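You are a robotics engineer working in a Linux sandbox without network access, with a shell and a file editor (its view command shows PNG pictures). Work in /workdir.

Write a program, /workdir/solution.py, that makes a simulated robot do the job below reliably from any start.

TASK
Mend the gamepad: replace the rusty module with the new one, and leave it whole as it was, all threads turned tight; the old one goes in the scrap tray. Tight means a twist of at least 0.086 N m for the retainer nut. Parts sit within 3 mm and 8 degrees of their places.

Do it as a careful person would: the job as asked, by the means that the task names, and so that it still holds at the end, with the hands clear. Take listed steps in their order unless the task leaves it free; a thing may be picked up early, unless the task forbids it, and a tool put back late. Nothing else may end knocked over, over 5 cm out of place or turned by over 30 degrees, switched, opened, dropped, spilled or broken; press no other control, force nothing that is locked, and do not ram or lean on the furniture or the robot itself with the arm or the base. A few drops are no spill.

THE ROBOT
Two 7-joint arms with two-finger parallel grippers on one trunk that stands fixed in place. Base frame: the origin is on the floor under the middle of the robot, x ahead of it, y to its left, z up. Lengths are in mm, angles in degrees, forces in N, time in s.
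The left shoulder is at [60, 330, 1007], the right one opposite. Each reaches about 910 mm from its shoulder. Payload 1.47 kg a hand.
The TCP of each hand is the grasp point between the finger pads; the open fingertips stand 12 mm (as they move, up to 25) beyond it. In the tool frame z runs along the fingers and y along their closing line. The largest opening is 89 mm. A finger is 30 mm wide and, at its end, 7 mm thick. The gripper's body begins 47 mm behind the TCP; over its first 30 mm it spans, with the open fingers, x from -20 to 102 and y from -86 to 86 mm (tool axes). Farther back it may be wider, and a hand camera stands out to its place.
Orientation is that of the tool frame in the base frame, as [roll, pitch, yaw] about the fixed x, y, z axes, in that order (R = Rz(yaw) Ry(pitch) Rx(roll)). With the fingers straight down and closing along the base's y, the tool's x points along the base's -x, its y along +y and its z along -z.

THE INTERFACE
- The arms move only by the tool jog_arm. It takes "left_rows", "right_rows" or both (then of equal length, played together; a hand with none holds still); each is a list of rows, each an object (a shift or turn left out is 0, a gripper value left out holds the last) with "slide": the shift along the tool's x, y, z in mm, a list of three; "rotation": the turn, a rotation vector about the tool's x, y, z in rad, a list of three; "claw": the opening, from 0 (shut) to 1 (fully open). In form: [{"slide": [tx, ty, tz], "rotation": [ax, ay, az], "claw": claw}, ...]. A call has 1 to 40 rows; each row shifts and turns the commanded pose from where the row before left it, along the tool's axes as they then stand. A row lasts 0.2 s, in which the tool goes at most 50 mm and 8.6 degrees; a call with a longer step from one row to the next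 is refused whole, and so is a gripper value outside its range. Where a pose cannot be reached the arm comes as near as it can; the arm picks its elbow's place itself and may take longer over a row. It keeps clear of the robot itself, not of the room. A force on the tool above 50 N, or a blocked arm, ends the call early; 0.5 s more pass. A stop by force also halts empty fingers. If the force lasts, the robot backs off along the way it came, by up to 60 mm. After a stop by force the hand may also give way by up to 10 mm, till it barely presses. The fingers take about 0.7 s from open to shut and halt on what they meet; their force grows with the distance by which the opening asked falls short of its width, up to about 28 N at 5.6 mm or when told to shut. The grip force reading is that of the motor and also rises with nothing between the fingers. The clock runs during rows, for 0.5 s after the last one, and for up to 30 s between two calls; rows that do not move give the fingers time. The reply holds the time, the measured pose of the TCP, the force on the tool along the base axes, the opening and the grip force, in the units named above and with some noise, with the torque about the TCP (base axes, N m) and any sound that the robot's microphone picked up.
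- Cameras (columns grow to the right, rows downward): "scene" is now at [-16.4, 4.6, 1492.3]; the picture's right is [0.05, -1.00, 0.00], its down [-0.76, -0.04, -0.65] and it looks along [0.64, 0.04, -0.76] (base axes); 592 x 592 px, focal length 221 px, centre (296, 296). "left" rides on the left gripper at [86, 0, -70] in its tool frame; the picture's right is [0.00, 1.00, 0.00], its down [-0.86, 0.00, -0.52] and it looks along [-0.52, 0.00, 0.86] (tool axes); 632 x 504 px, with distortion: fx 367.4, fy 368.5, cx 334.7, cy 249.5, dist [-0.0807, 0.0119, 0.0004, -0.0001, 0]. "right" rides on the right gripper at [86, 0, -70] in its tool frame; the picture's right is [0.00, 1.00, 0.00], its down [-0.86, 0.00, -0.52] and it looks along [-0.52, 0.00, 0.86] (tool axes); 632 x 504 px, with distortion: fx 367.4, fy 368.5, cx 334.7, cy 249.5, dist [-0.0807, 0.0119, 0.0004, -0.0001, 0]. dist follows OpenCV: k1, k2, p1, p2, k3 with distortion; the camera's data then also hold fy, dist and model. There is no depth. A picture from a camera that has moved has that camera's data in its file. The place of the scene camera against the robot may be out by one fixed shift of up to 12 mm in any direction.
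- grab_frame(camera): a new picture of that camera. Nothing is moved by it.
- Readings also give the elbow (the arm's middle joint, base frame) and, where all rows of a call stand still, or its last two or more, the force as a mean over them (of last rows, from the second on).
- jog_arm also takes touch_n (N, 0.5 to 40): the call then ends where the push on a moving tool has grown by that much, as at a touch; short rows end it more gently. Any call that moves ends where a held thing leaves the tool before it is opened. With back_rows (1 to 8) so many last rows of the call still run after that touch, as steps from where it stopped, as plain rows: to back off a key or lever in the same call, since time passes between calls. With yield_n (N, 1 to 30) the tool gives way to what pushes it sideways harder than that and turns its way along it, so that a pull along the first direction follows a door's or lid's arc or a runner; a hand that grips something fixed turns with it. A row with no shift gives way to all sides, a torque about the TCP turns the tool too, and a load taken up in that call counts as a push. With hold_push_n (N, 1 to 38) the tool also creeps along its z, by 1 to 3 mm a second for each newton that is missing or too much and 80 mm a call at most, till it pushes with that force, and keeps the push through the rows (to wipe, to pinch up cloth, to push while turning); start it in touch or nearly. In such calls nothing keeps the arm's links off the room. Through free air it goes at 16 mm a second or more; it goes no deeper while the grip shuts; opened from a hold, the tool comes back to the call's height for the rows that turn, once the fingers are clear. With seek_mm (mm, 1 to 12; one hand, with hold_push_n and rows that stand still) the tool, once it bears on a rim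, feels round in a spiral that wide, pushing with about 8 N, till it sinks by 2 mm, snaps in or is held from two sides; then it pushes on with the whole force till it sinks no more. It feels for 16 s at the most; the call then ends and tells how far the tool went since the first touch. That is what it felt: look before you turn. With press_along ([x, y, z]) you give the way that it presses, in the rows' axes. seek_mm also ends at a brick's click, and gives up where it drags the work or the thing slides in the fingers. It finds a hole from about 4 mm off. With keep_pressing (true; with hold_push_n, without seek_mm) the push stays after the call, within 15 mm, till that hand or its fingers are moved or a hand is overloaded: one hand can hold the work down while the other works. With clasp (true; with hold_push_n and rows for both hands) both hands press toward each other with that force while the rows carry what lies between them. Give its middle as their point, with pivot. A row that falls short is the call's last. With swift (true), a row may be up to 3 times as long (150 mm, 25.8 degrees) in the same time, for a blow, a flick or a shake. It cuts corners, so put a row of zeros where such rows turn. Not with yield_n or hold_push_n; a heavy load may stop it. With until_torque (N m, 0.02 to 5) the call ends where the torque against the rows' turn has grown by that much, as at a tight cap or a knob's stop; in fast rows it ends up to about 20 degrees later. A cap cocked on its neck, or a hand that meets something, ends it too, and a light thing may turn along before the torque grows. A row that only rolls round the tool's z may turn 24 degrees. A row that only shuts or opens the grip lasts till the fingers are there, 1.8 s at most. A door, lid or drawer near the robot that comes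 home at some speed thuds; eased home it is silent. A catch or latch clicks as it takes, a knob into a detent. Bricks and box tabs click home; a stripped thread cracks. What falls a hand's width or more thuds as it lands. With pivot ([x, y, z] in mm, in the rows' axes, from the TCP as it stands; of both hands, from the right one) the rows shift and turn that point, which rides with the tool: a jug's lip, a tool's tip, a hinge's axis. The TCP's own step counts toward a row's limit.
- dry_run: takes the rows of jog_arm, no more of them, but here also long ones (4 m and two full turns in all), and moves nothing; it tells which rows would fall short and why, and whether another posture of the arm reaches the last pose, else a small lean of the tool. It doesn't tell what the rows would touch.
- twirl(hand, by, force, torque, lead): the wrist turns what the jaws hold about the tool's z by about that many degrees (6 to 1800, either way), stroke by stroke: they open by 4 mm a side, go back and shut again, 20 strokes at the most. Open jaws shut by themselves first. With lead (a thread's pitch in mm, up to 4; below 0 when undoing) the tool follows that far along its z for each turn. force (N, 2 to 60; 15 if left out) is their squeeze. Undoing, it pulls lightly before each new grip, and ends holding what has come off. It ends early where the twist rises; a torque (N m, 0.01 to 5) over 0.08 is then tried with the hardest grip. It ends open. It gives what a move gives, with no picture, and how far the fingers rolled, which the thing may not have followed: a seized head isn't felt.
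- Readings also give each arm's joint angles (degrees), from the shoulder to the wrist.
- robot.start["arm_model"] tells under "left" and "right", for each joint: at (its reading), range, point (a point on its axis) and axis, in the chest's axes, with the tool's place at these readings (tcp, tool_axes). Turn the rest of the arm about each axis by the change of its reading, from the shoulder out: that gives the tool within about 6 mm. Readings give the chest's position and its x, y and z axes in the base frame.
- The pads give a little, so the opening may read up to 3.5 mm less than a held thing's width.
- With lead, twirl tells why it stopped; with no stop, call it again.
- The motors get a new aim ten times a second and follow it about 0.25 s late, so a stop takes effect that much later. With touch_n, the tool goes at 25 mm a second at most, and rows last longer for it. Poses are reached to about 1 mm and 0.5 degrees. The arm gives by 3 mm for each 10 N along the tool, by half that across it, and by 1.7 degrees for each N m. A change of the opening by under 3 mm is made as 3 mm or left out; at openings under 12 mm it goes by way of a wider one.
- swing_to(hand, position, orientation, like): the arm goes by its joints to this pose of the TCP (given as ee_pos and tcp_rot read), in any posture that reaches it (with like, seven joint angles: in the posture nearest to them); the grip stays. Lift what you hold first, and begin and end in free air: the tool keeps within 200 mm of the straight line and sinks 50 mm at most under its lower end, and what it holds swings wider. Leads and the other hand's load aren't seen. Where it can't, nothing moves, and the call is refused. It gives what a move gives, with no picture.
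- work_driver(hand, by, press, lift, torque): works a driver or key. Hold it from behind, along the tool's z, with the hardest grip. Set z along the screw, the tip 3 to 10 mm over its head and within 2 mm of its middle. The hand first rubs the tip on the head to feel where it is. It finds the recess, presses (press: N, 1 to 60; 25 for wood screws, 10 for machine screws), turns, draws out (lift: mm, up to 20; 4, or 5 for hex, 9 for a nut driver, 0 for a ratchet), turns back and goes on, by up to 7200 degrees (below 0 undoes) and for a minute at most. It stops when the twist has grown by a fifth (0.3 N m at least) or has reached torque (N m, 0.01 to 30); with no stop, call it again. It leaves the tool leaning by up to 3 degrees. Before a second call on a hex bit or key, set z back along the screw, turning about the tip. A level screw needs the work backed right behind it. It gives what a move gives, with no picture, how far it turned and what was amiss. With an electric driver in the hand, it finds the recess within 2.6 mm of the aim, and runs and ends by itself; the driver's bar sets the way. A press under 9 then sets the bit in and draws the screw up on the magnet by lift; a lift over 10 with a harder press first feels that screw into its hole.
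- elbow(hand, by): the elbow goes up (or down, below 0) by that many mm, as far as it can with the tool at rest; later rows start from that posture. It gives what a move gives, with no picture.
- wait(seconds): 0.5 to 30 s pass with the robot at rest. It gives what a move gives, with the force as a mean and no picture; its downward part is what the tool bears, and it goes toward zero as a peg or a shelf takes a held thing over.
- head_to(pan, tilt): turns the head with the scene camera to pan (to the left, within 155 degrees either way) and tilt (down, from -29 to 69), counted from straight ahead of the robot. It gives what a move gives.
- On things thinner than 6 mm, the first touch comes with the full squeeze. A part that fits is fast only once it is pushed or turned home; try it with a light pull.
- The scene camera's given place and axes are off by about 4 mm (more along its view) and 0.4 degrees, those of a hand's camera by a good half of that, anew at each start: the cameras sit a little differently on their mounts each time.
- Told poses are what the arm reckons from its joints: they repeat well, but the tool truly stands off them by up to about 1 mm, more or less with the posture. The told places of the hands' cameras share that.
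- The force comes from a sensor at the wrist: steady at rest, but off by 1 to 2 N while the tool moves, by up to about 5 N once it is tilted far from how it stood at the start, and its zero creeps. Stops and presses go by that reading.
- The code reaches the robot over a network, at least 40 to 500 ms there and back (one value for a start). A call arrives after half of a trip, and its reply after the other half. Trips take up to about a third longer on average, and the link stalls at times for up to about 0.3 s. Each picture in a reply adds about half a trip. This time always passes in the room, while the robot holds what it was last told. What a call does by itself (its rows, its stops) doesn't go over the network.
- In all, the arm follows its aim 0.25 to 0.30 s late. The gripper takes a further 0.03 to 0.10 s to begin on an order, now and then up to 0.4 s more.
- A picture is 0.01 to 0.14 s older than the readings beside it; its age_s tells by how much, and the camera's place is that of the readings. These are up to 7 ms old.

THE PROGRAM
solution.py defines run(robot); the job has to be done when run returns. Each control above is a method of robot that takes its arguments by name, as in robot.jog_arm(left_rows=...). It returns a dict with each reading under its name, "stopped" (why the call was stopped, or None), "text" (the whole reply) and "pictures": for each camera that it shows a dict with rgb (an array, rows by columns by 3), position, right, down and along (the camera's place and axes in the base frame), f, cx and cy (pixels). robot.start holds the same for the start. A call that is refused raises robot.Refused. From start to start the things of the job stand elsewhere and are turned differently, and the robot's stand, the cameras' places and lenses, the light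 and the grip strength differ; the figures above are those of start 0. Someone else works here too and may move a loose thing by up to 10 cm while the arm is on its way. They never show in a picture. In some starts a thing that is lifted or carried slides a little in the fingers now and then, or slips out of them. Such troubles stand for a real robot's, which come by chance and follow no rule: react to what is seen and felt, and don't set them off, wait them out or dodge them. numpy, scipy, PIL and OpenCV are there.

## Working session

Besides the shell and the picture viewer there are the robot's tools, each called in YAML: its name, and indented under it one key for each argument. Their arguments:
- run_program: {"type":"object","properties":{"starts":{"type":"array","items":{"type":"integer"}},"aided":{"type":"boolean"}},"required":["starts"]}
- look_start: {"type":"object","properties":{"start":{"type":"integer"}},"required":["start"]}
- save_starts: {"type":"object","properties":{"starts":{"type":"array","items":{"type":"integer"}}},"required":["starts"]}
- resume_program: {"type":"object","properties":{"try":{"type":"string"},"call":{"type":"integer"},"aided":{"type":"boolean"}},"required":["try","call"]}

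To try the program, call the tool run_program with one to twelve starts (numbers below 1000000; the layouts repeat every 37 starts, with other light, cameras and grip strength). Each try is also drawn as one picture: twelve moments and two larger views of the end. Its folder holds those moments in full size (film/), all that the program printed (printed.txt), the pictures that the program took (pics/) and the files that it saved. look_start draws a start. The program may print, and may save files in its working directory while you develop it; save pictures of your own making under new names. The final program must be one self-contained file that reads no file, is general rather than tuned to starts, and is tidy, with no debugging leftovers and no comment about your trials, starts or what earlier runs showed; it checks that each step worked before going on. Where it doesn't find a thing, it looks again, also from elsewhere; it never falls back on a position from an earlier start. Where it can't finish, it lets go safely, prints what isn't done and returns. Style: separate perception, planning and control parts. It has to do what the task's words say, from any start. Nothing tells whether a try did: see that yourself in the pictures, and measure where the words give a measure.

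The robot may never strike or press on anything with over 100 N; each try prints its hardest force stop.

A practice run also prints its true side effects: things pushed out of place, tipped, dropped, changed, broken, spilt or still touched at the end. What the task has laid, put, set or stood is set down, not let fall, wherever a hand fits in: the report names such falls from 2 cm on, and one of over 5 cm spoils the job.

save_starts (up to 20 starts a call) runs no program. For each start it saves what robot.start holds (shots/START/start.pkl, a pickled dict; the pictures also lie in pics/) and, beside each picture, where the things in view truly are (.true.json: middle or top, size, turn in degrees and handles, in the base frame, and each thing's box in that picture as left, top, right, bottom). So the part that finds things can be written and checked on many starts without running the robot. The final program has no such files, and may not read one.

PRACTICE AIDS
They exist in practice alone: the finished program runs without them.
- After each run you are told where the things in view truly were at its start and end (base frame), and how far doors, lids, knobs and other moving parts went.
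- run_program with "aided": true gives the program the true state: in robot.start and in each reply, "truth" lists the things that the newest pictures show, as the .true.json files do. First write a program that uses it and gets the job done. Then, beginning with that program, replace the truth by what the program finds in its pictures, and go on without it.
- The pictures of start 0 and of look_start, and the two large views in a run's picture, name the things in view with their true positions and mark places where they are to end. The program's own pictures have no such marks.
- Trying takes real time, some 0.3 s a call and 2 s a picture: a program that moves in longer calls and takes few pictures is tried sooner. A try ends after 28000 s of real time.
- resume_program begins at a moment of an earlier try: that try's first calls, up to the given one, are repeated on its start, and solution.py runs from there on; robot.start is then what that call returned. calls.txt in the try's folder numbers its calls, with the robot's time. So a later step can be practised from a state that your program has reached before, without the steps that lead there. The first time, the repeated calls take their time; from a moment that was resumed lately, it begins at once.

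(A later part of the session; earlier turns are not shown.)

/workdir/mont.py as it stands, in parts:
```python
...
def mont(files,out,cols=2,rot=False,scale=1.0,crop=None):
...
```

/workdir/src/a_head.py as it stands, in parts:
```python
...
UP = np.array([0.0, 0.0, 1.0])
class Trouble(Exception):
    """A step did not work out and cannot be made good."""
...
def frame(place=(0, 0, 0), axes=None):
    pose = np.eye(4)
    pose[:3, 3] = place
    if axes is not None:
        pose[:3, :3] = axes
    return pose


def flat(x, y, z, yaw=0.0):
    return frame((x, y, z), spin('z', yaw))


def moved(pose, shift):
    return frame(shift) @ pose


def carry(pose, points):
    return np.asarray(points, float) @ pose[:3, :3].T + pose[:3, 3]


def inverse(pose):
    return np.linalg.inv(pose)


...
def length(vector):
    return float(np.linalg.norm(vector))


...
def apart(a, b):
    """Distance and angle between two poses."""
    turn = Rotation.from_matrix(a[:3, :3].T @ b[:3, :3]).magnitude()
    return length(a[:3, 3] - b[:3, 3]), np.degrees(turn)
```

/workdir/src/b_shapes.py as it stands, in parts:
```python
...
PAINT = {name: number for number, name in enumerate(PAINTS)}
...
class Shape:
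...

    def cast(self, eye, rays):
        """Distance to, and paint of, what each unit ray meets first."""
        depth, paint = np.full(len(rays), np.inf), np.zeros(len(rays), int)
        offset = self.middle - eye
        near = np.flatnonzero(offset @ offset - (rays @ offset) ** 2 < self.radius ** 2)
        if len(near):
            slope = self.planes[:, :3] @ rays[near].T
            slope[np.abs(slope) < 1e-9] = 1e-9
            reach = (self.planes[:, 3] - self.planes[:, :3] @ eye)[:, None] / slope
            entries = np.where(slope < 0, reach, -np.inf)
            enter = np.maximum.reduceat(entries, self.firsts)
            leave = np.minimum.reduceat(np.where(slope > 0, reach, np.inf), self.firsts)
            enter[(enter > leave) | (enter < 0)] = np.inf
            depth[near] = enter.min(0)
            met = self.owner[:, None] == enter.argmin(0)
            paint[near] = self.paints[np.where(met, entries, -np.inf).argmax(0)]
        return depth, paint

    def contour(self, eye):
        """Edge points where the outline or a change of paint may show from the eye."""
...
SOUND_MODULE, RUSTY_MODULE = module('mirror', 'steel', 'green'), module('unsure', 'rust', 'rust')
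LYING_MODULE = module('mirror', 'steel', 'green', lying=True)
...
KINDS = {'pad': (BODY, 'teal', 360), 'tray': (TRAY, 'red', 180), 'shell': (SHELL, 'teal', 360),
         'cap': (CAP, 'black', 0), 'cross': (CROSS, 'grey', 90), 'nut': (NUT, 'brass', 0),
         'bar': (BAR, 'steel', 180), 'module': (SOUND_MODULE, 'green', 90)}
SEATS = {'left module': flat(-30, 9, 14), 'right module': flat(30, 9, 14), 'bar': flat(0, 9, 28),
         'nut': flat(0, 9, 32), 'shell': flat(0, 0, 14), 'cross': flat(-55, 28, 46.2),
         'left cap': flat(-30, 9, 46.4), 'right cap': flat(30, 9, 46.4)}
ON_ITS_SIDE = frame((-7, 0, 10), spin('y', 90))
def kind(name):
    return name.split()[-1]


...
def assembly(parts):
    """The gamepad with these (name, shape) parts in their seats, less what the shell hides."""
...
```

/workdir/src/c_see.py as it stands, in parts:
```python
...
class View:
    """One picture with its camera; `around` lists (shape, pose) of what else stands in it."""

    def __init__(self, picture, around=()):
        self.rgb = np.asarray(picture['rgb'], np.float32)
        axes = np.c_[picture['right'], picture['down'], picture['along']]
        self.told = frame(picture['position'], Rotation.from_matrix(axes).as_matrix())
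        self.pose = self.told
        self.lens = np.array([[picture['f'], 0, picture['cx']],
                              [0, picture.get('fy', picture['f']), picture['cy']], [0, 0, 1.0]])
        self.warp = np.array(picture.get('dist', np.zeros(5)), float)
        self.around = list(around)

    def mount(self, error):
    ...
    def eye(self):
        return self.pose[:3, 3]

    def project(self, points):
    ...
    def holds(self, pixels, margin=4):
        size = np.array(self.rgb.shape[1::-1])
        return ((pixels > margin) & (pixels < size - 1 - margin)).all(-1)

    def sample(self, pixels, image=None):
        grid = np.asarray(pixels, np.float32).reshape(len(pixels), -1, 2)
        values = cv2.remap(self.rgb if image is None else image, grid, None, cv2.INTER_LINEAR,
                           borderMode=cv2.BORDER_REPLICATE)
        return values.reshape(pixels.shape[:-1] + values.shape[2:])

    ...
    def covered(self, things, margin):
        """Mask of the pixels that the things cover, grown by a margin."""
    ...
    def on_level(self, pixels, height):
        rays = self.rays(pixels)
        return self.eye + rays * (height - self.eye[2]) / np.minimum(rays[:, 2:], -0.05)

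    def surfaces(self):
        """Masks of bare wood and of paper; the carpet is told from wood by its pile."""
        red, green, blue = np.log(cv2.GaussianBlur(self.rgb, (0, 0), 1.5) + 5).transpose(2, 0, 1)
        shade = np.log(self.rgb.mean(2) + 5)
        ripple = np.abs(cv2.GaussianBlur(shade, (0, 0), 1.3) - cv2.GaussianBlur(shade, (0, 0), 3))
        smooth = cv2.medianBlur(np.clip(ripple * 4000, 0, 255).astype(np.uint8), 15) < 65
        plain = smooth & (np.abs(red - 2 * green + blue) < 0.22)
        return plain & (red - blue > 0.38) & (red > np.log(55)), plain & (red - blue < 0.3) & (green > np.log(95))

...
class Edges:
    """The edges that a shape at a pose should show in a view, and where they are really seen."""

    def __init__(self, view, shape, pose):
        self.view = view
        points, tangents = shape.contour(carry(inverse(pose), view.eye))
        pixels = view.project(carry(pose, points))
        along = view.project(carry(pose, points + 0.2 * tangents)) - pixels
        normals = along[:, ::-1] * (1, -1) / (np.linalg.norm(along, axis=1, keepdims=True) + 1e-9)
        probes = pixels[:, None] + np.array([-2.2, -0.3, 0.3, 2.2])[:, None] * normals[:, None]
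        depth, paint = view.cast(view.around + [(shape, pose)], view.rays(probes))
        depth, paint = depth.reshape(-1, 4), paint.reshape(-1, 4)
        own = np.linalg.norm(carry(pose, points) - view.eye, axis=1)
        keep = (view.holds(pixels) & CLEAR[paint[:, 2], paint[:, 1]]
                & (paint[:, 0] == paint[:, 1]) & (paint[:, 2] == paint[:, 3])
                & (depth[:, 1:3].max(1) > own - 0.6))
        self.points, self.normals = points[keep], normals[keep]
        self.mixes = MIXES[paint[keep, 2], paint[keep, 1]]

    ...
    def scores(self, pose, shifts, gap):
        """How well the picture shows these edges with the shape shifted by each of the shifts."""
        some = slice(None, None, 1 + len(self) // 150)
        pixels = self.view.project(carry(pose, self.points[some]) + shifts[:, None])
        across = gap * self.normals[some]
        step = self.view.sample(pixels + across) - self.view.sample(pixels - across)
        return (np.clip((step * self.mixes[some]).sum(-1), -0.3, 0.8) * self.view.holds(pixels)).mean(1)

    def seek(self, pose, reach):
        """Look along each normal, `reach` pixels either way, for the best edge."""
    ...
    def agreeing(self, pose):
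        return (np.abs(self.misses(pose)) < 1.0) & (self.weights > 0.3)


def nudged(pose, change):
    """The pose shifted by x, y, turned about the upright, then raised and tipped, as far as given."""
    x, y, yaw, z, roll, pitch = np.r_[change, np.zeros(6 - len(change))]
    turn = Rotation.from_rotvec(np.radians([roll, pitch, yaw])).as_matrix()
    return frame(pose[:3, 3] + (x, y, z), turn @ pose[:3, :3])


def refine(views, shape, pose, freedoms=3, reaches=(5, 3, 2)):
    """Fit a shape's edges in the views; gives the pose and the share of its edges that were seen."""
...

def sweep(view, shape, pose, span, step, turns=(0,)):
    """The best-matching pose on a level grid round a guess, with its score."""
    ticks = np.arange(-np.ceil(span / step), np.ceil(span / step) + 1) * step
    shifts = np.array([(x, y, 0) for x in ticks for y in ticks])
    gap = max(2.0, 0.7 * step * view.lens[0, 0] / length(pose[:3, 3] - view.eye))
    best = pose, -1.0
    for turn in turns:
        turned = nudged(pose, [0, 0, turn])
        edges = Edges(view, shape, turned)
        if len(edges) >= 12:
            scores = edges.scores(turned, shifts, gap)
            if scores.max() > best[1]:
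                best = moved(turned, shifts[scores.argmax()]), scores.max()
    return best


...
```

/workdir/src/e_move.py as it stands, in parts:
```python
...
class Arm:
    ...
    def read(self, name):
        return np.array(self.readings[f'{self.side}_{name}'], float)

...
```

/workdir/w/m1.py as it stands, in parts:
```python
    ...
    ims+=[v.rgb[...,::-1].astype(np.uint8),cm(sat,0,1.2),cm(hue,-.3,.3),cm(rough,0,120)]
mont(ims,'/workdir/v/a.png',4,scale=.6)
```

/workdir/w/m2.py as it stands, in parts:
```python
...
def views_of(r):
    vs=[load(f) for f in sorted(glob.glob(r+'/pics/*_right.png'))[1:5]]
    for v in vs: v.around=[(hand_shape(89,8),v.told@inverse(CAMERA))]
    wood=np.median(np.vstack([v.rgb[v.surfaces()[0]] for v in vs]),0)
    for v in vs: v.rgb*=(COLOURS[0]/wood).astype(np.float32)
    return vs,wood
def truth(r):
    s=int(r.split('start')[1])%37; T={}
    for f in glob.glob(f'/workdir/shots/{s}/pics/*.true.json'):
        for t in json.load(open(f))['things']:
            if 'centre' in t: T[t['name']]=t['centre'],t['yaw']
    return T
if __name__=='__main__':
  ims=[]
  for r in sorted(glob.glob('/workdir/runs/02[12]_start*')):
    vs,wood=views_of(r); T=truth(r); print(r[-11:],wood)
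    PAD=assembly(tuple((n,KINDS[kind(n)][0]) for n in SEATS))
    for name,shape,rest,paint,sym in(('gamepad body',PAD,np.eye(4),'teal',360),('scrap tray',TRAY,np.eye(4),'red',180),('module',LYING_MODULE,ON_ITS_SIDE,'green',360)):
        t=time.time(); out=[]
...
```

```bash
cd /workdir; python3 - <<'E'
s=open('src/c_see.py').read()
s=s.replace('''    """One picture with its camera; `around` lists (shape, pose) of what else stands in it."""

    def __init__(self, picture, around=()):''','''    """One picture with its camera; `hands` and `around` list (shape, pose) of what else it shows."""

    def __init__(self, picture, hands=()):''')
s=s.replace("        self.around = list(around)\n","        self.hands, self.around = list(hands), list(hands)\n")
s=s.replace('''    def __init__(self, view, shape, pose):
        self.view = view
        points, tangents = shape.contour(carry(inverse(pose), view.eye))
''','''    def __init__(self, view, shape, pose, most=900):
        self.view = view
        points, tangents = shape.contour(carry(inverse(pose), view.eye))
        points, tangents = points[::1 + len(points) // most], tangents[::1 + len(points) // most]
''')
s=s.replace('''        some = slice(None, None, 1 + len(self) // 150)
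        pixels = self.view.project(carry(pose, self.points[some]) + shifts[:, None])
        across = gap * self.normals[some]
        step = self.view.sample(pixels + across) - self.view.sample(pixels - across)
        return (np.clip((step * self.mixes[some]).sum(-1), -0.3, 0.8) * self.view.holds(pixels)).mean(1)
''','''        pixels = self.view.project(carry(pose, self.points) + shifts[:, None])
        step = self.view.sample(pixels + gap * self.normals) - self.view.sample(pixels - gap * self.normals)
        return (np.clip((step * self.mixes).sum(-1), -0.3, 0.8) * self.view.holds(pixels)).mean(1)
''')
s=s[:s.index("def sweep(")]+'''def sweep(view, shape, pose, span, step):
    """The best-matching pose on a level grid round a guess, with its score."""
    edges = Edges(view, shape, pose, 350)
    if len(edges) < 12:
        return pose, 0.0
    ticks = np.arange(-np.ceil(span / step), np.ceil(span / step) + 1) * step
    shifts = np.array([(x, y, 0) for x in ticks for y in ticks])
    scores = edges.scores(pose, shifts, max(2.0, 0.7 * step * view.lens[0, 0] / length(pose[:3, 3] - view.eye)))
    return moved(pose, shifts[scores.argmax()]), scores.max()


def match(view, shape, guess, symmetry):
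    """The best pose near a rough guess, at any turn, with its score."""
    middle = frame(carry(guess, shape.middle))
    step = np.clip(shape.radius / 16, 1.5, 5)
    turns = np.arange(0, symmetry or 1, min(15, 900 / shape.radius))
    return max((sweep(view, shape, middle @ flat(0, 0, 0, turn) @ inverse(middle) @ guess, 8 * step, step)
                for turn in turns), key=lambda found: found[1])


def blobs(view, shape, rest, paint):
    """Rough poses of the shape, resting as in `rest`, wherever the view shows enough of its paint."""
    middle = carry(rest, shape.middle)
    scale = view.lens[0, 0] / (view.eye[2] - middle[2])
    mask = (view.paints == PAINT[paint]) & ~view.covered(view.around, 2)
    _, _, stats, centres = cv2.connectedComponentsWithStats(mask.astype(np.uint8))
    areas = stats[1:, cv2.CC_STAT_AREA] / (scale * shape.radius) ** 2
    least = 0.02 if paint == 'green' else 0.15
    return [moved(rest, view.on_level([centres[1 + k]], middle[2])[0] - middle)
            for k in np.argsort(-areas) if least < areas[k] < 5]


def calibrate(views, shape, pose, mount):
    """Fit the camera's mounting error together with the pose of a shape seen from several sides."""
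    for reach in (12, 8, 5, 3, 2):
        sets = [Edges(view.mount(mount), shape, pose, 600) for view in views]
        for edges in sets:
            edges.seek(pose, reach)

        def misses(guess):
            trial = nudged(pose, guess[6:])
            for view in views:
                view.mount(guess[:6])
            return np.concatenate([edges.misses(trial) * edges.weights for edges in sets] + [0.3 * guess[:6]])

        best = least_squares(misses, np.r_[mount, 0, 0, 0], loss='cauchy', f_scale=reach / 4).x
        mount, pose = best[:6], nudged(pose, best[6:])
    for view in views:
        view.mount(mount)
    return mount, pose, min(edges.agreeing(pose).mean() for edges in sets)


CELL, CORNER, CELLS = 4.0, np.array([100.0, -700.0]), (260, 320)
TALL = 280.0


def cells(points):
    """Indices into the maps of the bench."""
    index = np.clip(((points[..., :2] - CORNER) / CELL + 0.5).astype(int), 0, np.subtract(CELLS, 1))
    return index[..., 0], index[..., 1]


def filled(mask):
    points = cv2.convexHull(cv2.findNonZero(mask.astype(np.uint8)))
    return cv2.fillConvexPoly(np.zeros(mask.shape, np.uint8), points, 1) > 0


def grown(image, radius):
    size = 2 * int(round(radius / CELL)) + 1
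    return cv2.dilate(image.astype(np.float32), cv2.getStructuringElement(cv2.MORPH_ELLIPSE, (size, size)))


def map_bench(views, top):
    """Maps of the bench: its extent, where it is bare, and the height of the leaflets on it."""
    places = np.dstack([np.indices(CELLS).transpose(1, 2, 0) * CELL + CORNER, np.full(CELLS, top)])
    seen, wood, paper = np.zeros((3,) + CELLS)
    for view in views:
        pixels = view.project(places)
        layers = view.sample(pixels, np.dstack([*view.surfaces(), view.covered(view.around, 10)]).astype(np.float32))
        shown = view.holds(pixels) & (layers[..., 2] < 0.5)
        seen, wood, paper = seen + shown, wood + shown * layers[..., 0], paper + shown * layers[..., 1]
    labels, _ = ndimage.label(ndimage.binary_opening(wood > 0.4 * seen, iterations=3))
    if not labels.any():
        raise Trouble('no bench is in sight')
    extent = filled(labels == 1 + np.bincount(labels.ravel())[1:].argmax())
    bare = extent & ~ndimage.binary_opening((seen > 0) & (wood < 0.5), iterations=1)
    labels, _ = ndimage.label(ndimage.binary_opening(paper > 0.6 * seen, iterations=1) & ~extent)
    beside = np.isin(labels, np.setdiff1d(labels[grown(extent, 30) > 0], 0))
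    labels, count = ndimage.label(grown(beside, 20))
    tall = np.zeros(CELLS, bool)
    for label in range(1, count + 1):
        if (beside & (labels == label)).sum() * CELL ** 2 > 3000:
            tall |= filled(beside & (labels == label))
    return extent, bare, np.minimum(TALL, 4 * CELL * ndimage.distance_transform_edt(tall & ~extent))


class Scene:
    """What is believed about the things on the bench, kept up to date from the views."""

    def __init__(self):
        self.top, self.mount, self.gain = 740.0, np.zeros(6), np.ones(3, np.float32)
        self.extent, self.bare, self.heights = np.ones(CELLS, bool), np.ones(CELLS, bool), np.zeros(CELLS)
        self.fitted = {name: KINDS[kind(name)][0] for name in SEATS}
        self.loose = {}

    def shape(self, name):
        if name == 'pad':
            return assembly(tuple(self.fitted.items()))
        if name == 'new module' and self.lies(name):
            return LYING_MODULE
        return RUSTY_MODULE if name == 'old module' else KINDS[kind(name)][0]

    def pose(self, name):
        return self.loose['pad'] @ SEATS[name] if name in self.fitted else self.loose[name]

    def lies(self, name):
        return name in self.loose and self.loose[name][2, 2] < 0.7

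    def things(self, *but):
        return [(self.shape(name), pose) for name, pose in self.loose.items() if name not in but]

    def stage(self, views, *but):
        for view in views:
            view.around = view.hands + self.things(*but)

    def track(self, view, name):
        """Update a thing that is at or near its known place; tells whether the view shows it there."""
        self.stage([view], name)
        shape, known = self.shape(name), self.loose[name]
        pose, share = refine([view], shape, known)
        if share < 0.7 or apart(pose, known)[0] > 1.5:
            other = refine([view], shape, sweep(view, shape, known, 14, 1.5)[0], reaches=(8, 5, 3, 2))
            pose, share = max((pose, share), other, key=lambda found: found[1])
        return self.accept(name, pose, share)

    def search(self, view, name):
        """Look for a thing anywhere on the bench in a view."""
        self.stage([view], name)
        shape, paint, symmetry = KINDS[kind(name)]
        rests = [(self.shape(name) if name == 'pad' else shape, np.eye(4), symmetry)]
        if kind(name) == 'module':
            rests.append((LYING_MODULE, ON_ITS_SIDE, 360))
        found = []
        for shape, rest, symmetry in rests:
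            guesses = blobs(view, shape, flat(0, 0, self.top) @ rest, paint)
            for guess in [guess for guess in guesses if self.extent[cells(guess[:3, 3])]][:4]:
                pose, score = match(view, shape, guess, symmetry)
                if score > 0.2:
                    pose, share = refine([view], shape, pose, reaches=(8, 5, 3, 2))
                    found.append((share + score, pose, share))
        return bool(found) and self.accept(name, *max(found, key=lambda entry: entry[0])[1:])

    def accept(self, name, pose, share):
        if share > (0.3 if name == 'tray' else 0.45):
            self.loose[name] = pose
            return True
        return False
'''
s=s.replace("plain & (red - blue < 0.3) & (green > np.log(95))","(red - blue < 0.25) & (green > np.log(90))")
open('src/c_see.py','w').write(s)
E
cat > w/m3.py <<'E'
from m2 import *
def scene_of(r):
    vs,wood=views_of(r); S=Scene()
    S.extent=map_bench(vs,740)[0]
    for name in('pad','tray','new module'):
        ok=any(S.search(v,name) for v in vs)
        if ok: S.stage(vs,name); S.loose[name],sh=refine(vs,S.shape(name),S.loose[name])
        else: print('MISSING',name)
    S.stage(vs); S.extent,S.bare,S.heights=map_bench(vs,740); return S
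def draw(S,extra=()):
    im=np.zeros(CELLS+(3,),np.uint8); im[S.extent]=(0,0,200); im[S.bare]=(60,100,140); im[S.heights>0]=np.repeat(100+S.heights[S.heights>0,None]/2,3,1)
    im=cv2.resize(im,None,fx=2,fy=2,interpolation=0)
    for k,(sh,T) in enumerate(S.things()+list(extra)):
        for lo,hi,*_ in sh.solids: cv2.polylines(im,[cv2.convexHull((((carry(T,np.vstack([lo,hi]))[:,:2]-CORNER)/CELL+.5)*2)[:,::-1].astype(np.int32))],True,(0,255,255) if k<len(S.loose) else (255,200,0))
    return im[::-1,::-1][20:,60:-40]
if __name__=='__main__':
  ims=[];import pickle; D={}
  for r in sorted(glob.glob('/workdir/runs/02[12]_start*')):
    t=time.time(); S=scene_of(r); T=truth(r); ims.append(draw(S)); D[int(r.split('start')[1])%37]=S.extent,S.bare,S.heights
    print(r[-8:],round(time.time()-t),[(carry(S.loose[n],S.shape(n).middle)[:2]-T[k][0][:2]).round().tolist() for n,k in(('pad','gamepad body'),('tray','scrap tray'),('new module','module')) if n in S.loose and k in T],S.lies('new module'))
  mont(ims,'/workdir/v/a.png',4,scale=.8); pickle.dump(D,open('maps.pkl','wb'))
E
cd w; python3 m3.py
```

```text
_start34 2 [[-2.0, 3.0], [-1.0, 2.0], [-9.0, 25.0]] True
2_start0 2 [[4.0, 1.0], [3.0, 0.0], [2.0, 0.0]] True
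_start14 2 [[1.0, 6.0], [-1.0, 5.0], [-0.0, 4.0]] True
_start15 2 [[-1.0, 3.0], [-3.0, -2.0], [-3.0, -3.0]] True
_start21 2 [[1.0, -1.0], [-3.0, -3.0], [-4.0, 1.0]] True
_start23 3 [[2.0, 2.0], [3.0, 1.0], [2.0, -1.0]] True
_start26 2 [[-2.0, 4.0], [-1.0, 2.0], [-1.0, 1.0]] True
2_start3 2 [[1.0, 1.0], [1.0, 2.0], [3.0, -0.0]] True
_start36 3 [[-0.0, -1.0], [-1.0, -2.0], [-4.0, -27.0]] True
2_start4 3 [[2.0, 3.0], [1.0, 3.0], [1.0, 3.0]] True
_start48 2 [[4.0, 3.0], [10.0, 15.0], [6.0, 4.0]] True
```

View /workdir/v/a.png

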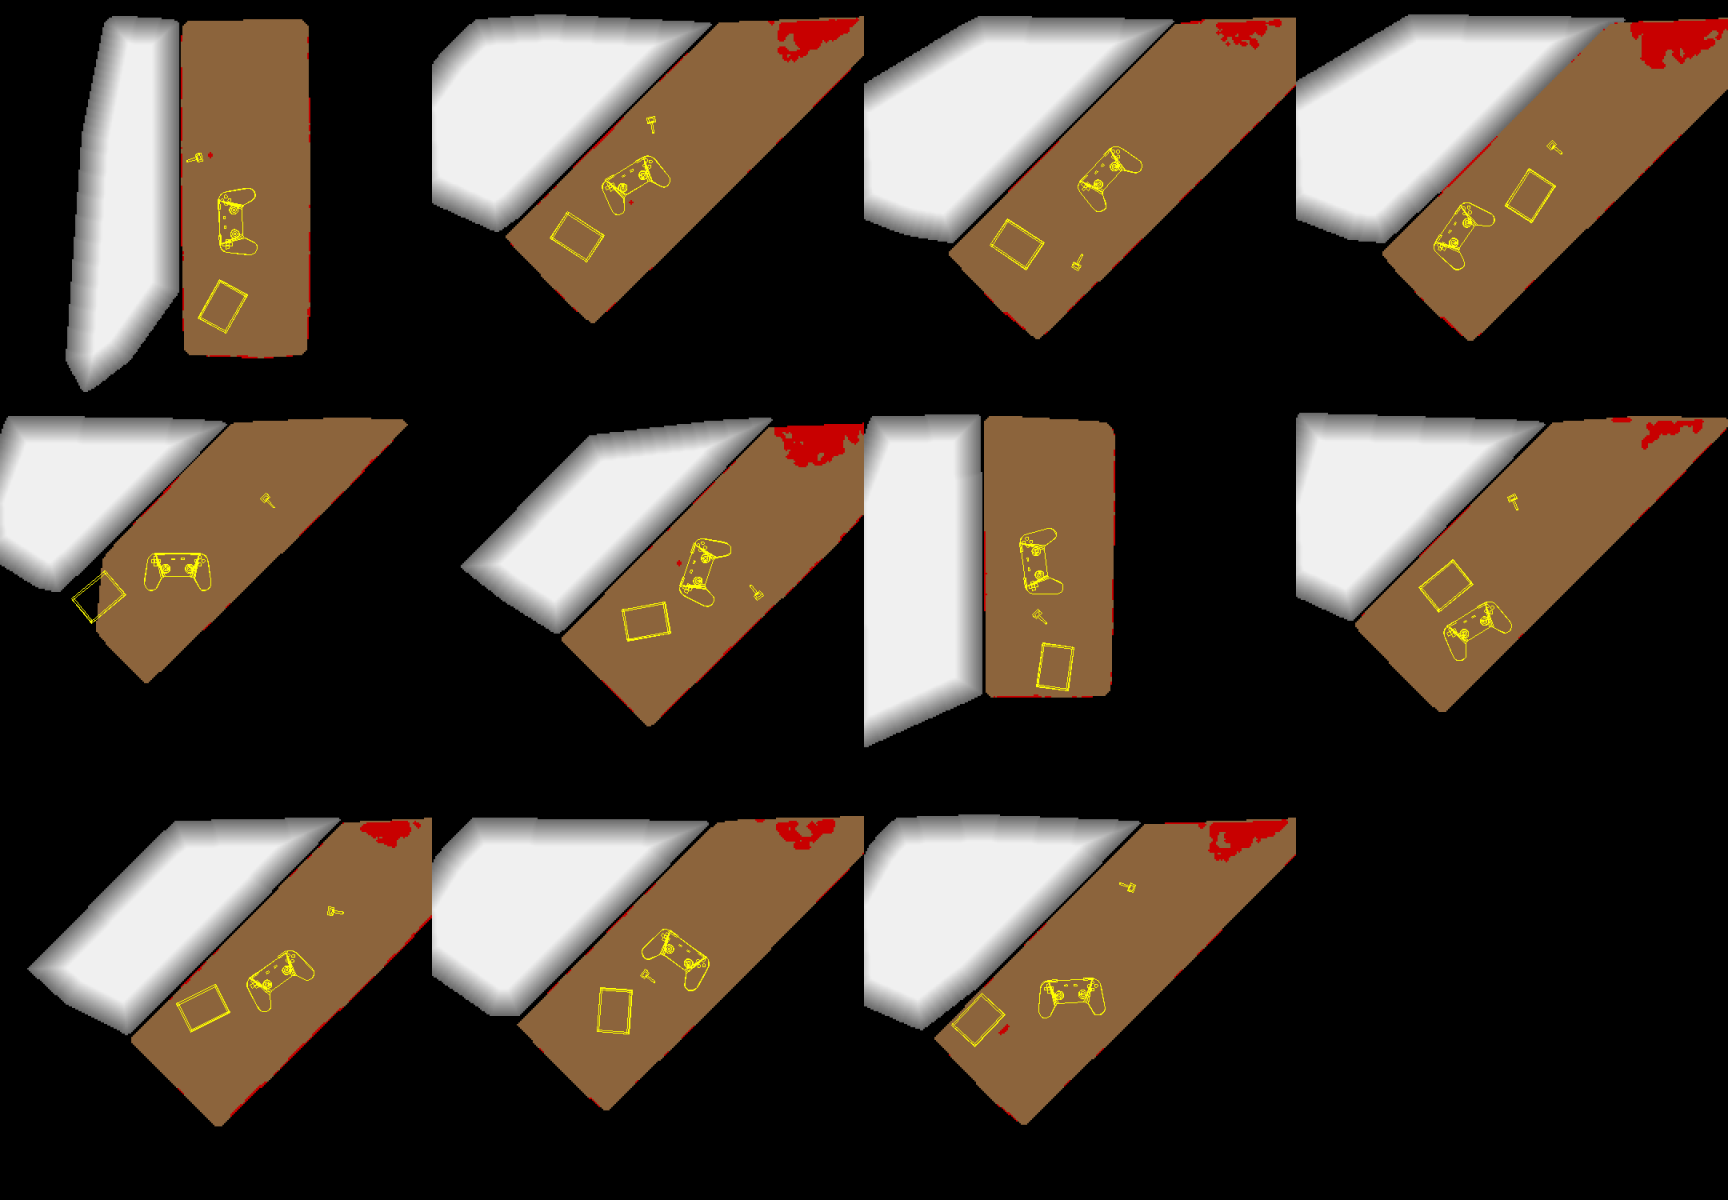

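```bash
cd /workdir; python3 - <<'E'
s=open('src/b_shapes.py').read()
s=s.replace('''    def cast(self, eye, rays):''','''    def centre(self, paint):
        """The middle of the solids that bear this paint."""
        corners = np.vstack([np.vstack(solid[:2]) for solid in self.solids if PAINT[paint] in solid[2:]])
        return (corners.min(0) + corners.max(0)) / 2

    def cast(self, eye, rays):''')
open('src/b_shapes.py','w').write(s)
s=open('src/c_see.py').read()
old=s[s.index("def match("):s.index("def calibrate(")]
new='''def candidates(view, shape, rest, paint, symmetry, allowed):
    """Poses of the shape, resting as in `rest` at any turn, that match where the view shows its paint."""
    centre = carry(rest, shape.centre(paint))
    size = view.lens[0, 0] * shape.radius / (view.eye[2] - centre[2])
    mask = (view.paints == PAINT[paint]) & ~view.covered(view.around, 2)
    _, _, stats, pixels = cv2.connectedComponentsWithStats(mask.astype(np.uint8))
    areas, places = stats[:, cv2.CC_STAT_AREA] / size ** 2, view.on_level(np.nan_to_num(pixels), centre[2])
    likely = (areas > (0.02 if paint == 'green' else 0.15)) & (areas < 5) & allowed[cells(places)]
    step = np.clip(shape.radius / 16, 1.5, 5)
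    turns = np.arange(0, symmetry or 1, min(15, 700 / shape.radius))
    for blob in [k for k in np.argsort(-areas) if k and likely[k]][:3]:
        pose, score = max((sweep(view, shape, flat(*places[blob], turn) @ moved(rest, -centre), 7 * step, step)
                           for turn in turns), key=lambda found: found[1])
        if score > 0.2:
            yield pose


'''
s=s.replace(old,new)
old=s[s.index("    def search("):s.index("    def accept(")]
new='''    def search(self, views, name):
        """Look for a thing anywhere on the bench in the views."""
        self.stage(views, name)
        shape, paint, symmetry = KINDS[kind(name)]
        rests = [(self.shape(name) if name == 'pad' else shape, np.eye(4), symmetry)]
        if kind(name) == 'module':
            rests.append((LYING_MODULE, ON_ITS_SIDE, 360))
        allowed = (grown(self.extent, 40) > 0) & (self.heights < 60)
        found = [refine(views, shape, pose, reaches=(8, 5, 3, 2))
                 for shape, rest, symmetry in rests for view in views
                 for pose in candidates(view, shape, moved(rest, self.top * UP), paint, symmetry, allowed)]
        return bool(found) and self.accept(name, *max(found, key=lambda fit: fit[1]))

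'''
s=s.replace(old,new)
s=s.replace("def map_bench(views, top):","def map_bench(views, top, things=()):")
s=s.replace("""    extent = filled(labels == 1 + np.bincount(labels.ravel())[1:].argmax())
""","""    extent = labels == 1 + np.bincount(labels.ravel())[1:].argmax()
    for shape, pose in things:
        extent[cells(carry(pose, shape.corners))] = True
    extent = filled(extent)
""")
open('src/c_see.py','w').write(s)
s=open('w/m3.py').read()
s=s.replace("""    S.extent=map_bench(vs,740)[0]""","""    S.extent,S.bare,S.heights=map_bench(vs,740)""").replace("""        ok=any(S.search(v,name) for v in vs)
        if ok: S.stage(vs,name); S.loose[name],sh=refine(vs,S.shape(name),S.loose[name])
        else: print""","""        if not S.search(vs,name): print""").replace("map_bench(vs,740); return","map_bench(vs,740,S.things()); return")
open('w/m3.py','w').write(s)
E
cd w; python3 m3.py
```

```text
_start34 7 [[-2.0, 3.0], [-1.0, 2.0], [-2.0, 0.0]] True
2_start0 8 [[4.0, 1.0], [3.0, 0.0], [2.0, 0.0]] True
_start14 8 [[1.0, 6.0], [-1.0, 5.0], [-0.0, 4.0]] True
MISSING pad
MISSING new module
_start15 8 [[-3.0, -2.0]] False
_start21 7 [[1.0, -1.0], [-3.0, -3.0], [-4.0, 1.0]] True
_start23 6 [[2.0, 2.0], [3.0, 1.0], [2.0, -1.0]] True
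_start26 8 [[-2.0, 4.0], [-1.0, 2.0], [-1.0, 1.0]] True
2_start3 6 [[1.0, 1.0], [1.0, 2.0], [3.0, -0.0]] True
_start36 7 [[-0.0, -1.0], [-1.0, -2.0], [-1.0, -2.0]] True
2_start4 9 [[3.0, 3.0], [1.0, 3.0], [1.0, 3.0]] True
MISSING pad
_start48 6 [[2.0, 7.0], [5.0, 1.0]] True
```

```bash
cd /workdir; python3 - <<'E'
s=open('src/c_see.py').read()
s=s.replace('''"""Poses of the shape, resting as in `rest` at any turn, that match where the view shows its paint."""''','''"""Fits (merit, pose, share) of the shape, resting as in `rest`, where the view shows its paint."""''')
s=s.replace('''            yield pose

''','''            pose, share = refine([view], shape, pose, reaches=(8, 5, 3, 2))
            yield score + share, pose, share

''')
s=s.replace('''        found = [refine(views, shape, pose, reaches=(8, 5, 3, 2))
                 for shape, rest, symmetry in rests for view in views
                 for pose in candidates(view, shape, moved(rest, self.top * UP), paint, symmetry, allowed)]
        return bool(found) and self.accept(name, *max(found, key=lambda fit: fit[1]))
''','''        found = [fit for shape, rest, symmetry in rests for view in views
                 for fit in candidates(view, shape, moved(rest, self.top * UP), paint, symmetry, allowed)]
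        return bool(found) and self.accept(name, *max(found, key=lambda fit: fit[0])[1:])
''')
open('src/c_see.py','w').write(s)
E
cd w; python3 m3.py; cat hands2.py | head -40
```

```text
_start34 5 [[-1.0, 2.0], [-2.0, 3.0], [-2.0, 1.0]] True
2_start0 5 [[4.0, 2.0], [3.0, -1.0], [2.0, 1.0]] True
_start14 5 [[1.0, 6.0], [-0.0, 4.0], [0.0, 3.0]] True
_start15 5 [[-1.0, 2.0], [-2.0, -3.0], [-2.0, -4.0]] True
_start21 4 [[1.0, -1.0], [-4.0, -4.0], [-4.0, 2.0]] True
_start23 5 [[1.0, 2.0], [3.0, 1.0], [1.0, -1.0]] True
_start26 5 [[-1.0, 3.0], [-3.0, 2.0], [-0.0, 1.0]] True
2_start3 5 [[2.0, -1.0], [1.0, 1.0], [2.0, -1.0]] True
_start36 5 [[-0.0, 0.0], [-1.0, -2.0], [-0.0, -1.0]] True
2_start4 6 [[2.0, 3.0], [3.0, 4.0], [1.0, 3.0]] True
_start48 5 [[2.0, 2.0], [4.0, 4.0], [6.0, 4.0]] True
from hands import *
def blk(x,y,hx,hy,z0,z1): return np.array([[x+a*hx,y+b*hy,z] for a in np.linspace(-1,1,5) for b in np.linspace(-1,1,5) if max(abs(a),abs(b))==1 for z in(z0,z1)])
OPEN=np.vstack([blk(-30,9,12,12,754,760),blk(30,9,12,12,754,760),blk(-30,9,10,10,764,768),blk(30,9,10,10,764,768)]+[cyl(x,y,3,z,z+4) for x,y,zt in((-30,9,794),(30,9,794),(-55,28,792),(0,9,781)) for z in np.arange(zt-4,756,-8)])
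W30=Hand(30)
def evm(v,az,side,roll,detail=False):
    x,y,tilt,k=v; yaw=90*(int(k)%4); p,R,low=holder(x,y,az,tilt,roll,754); part=(30*side,9)
    pw=np.array([*part,786]); Rw=tool(yaw)
    g=gap(H0,p,R,W30,pw,Rw); go=H0.sd((OPEN-p)@R); Q=H0.P@R.T+p; gt=Q[H0.P[:,2]<-20,2].min()-756
    gw=W30.sd((OPEN[np.abs(OPEN[:,:2]-part).max(1)>13]-pw)@Rw)
    ins=inside((x,y))-2; P=max(pmax((low[0]*k+low[-1]*(1-k))[:2],part,W=2.6) for k in(.3,.5,.7))
    if detail: return np.round([x,y,tilt,yaw,g,go,gw,gt,ins,P],1).tolist()
    return -min(g,go+2,gw+6,ins+2,gt,(P-14)+6)
H5=Hand(5)
def evs(az,tilt,xw,pitch,w=66):
    R=lean(az,tilt,0); p=np.array([-30,9,788])+Rz(az)@[-2,0,0]-R@[15.5,0,H5.t]
    Ww=Hand(w); Rw=lean(0,pitch,0); pw=np.array([xw,17.5,776])-Rw@[0,0,Ww.t-8]
    return round(gap(H5,p,R,Ww,pw,Rw),1)
if sys.argv[1]=='0':
    for az in(180,195,210,225):
        for tilt in(48,55):
            print(az,tilt,[(xw,pitch,evs(az,tilt,xw,pitch)) for xw in(0,8,15) for pitch in(0,15)])
side=(-1,1)[int(sys.argv[1])]
for az in(180,200,220,240,270):
    for roll in(90,-90):
        r=differential_evolution(evm,[(-75,45),(-40,20),(25,52),(0,4)],args=(az,side,roll),popsize=10,maxiter=25,seed=1,polish=False,tol=0)
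        print(side,az,roll,round(-r.fun,1),evm(r.x,az,side,roll,True),flush=True)
```

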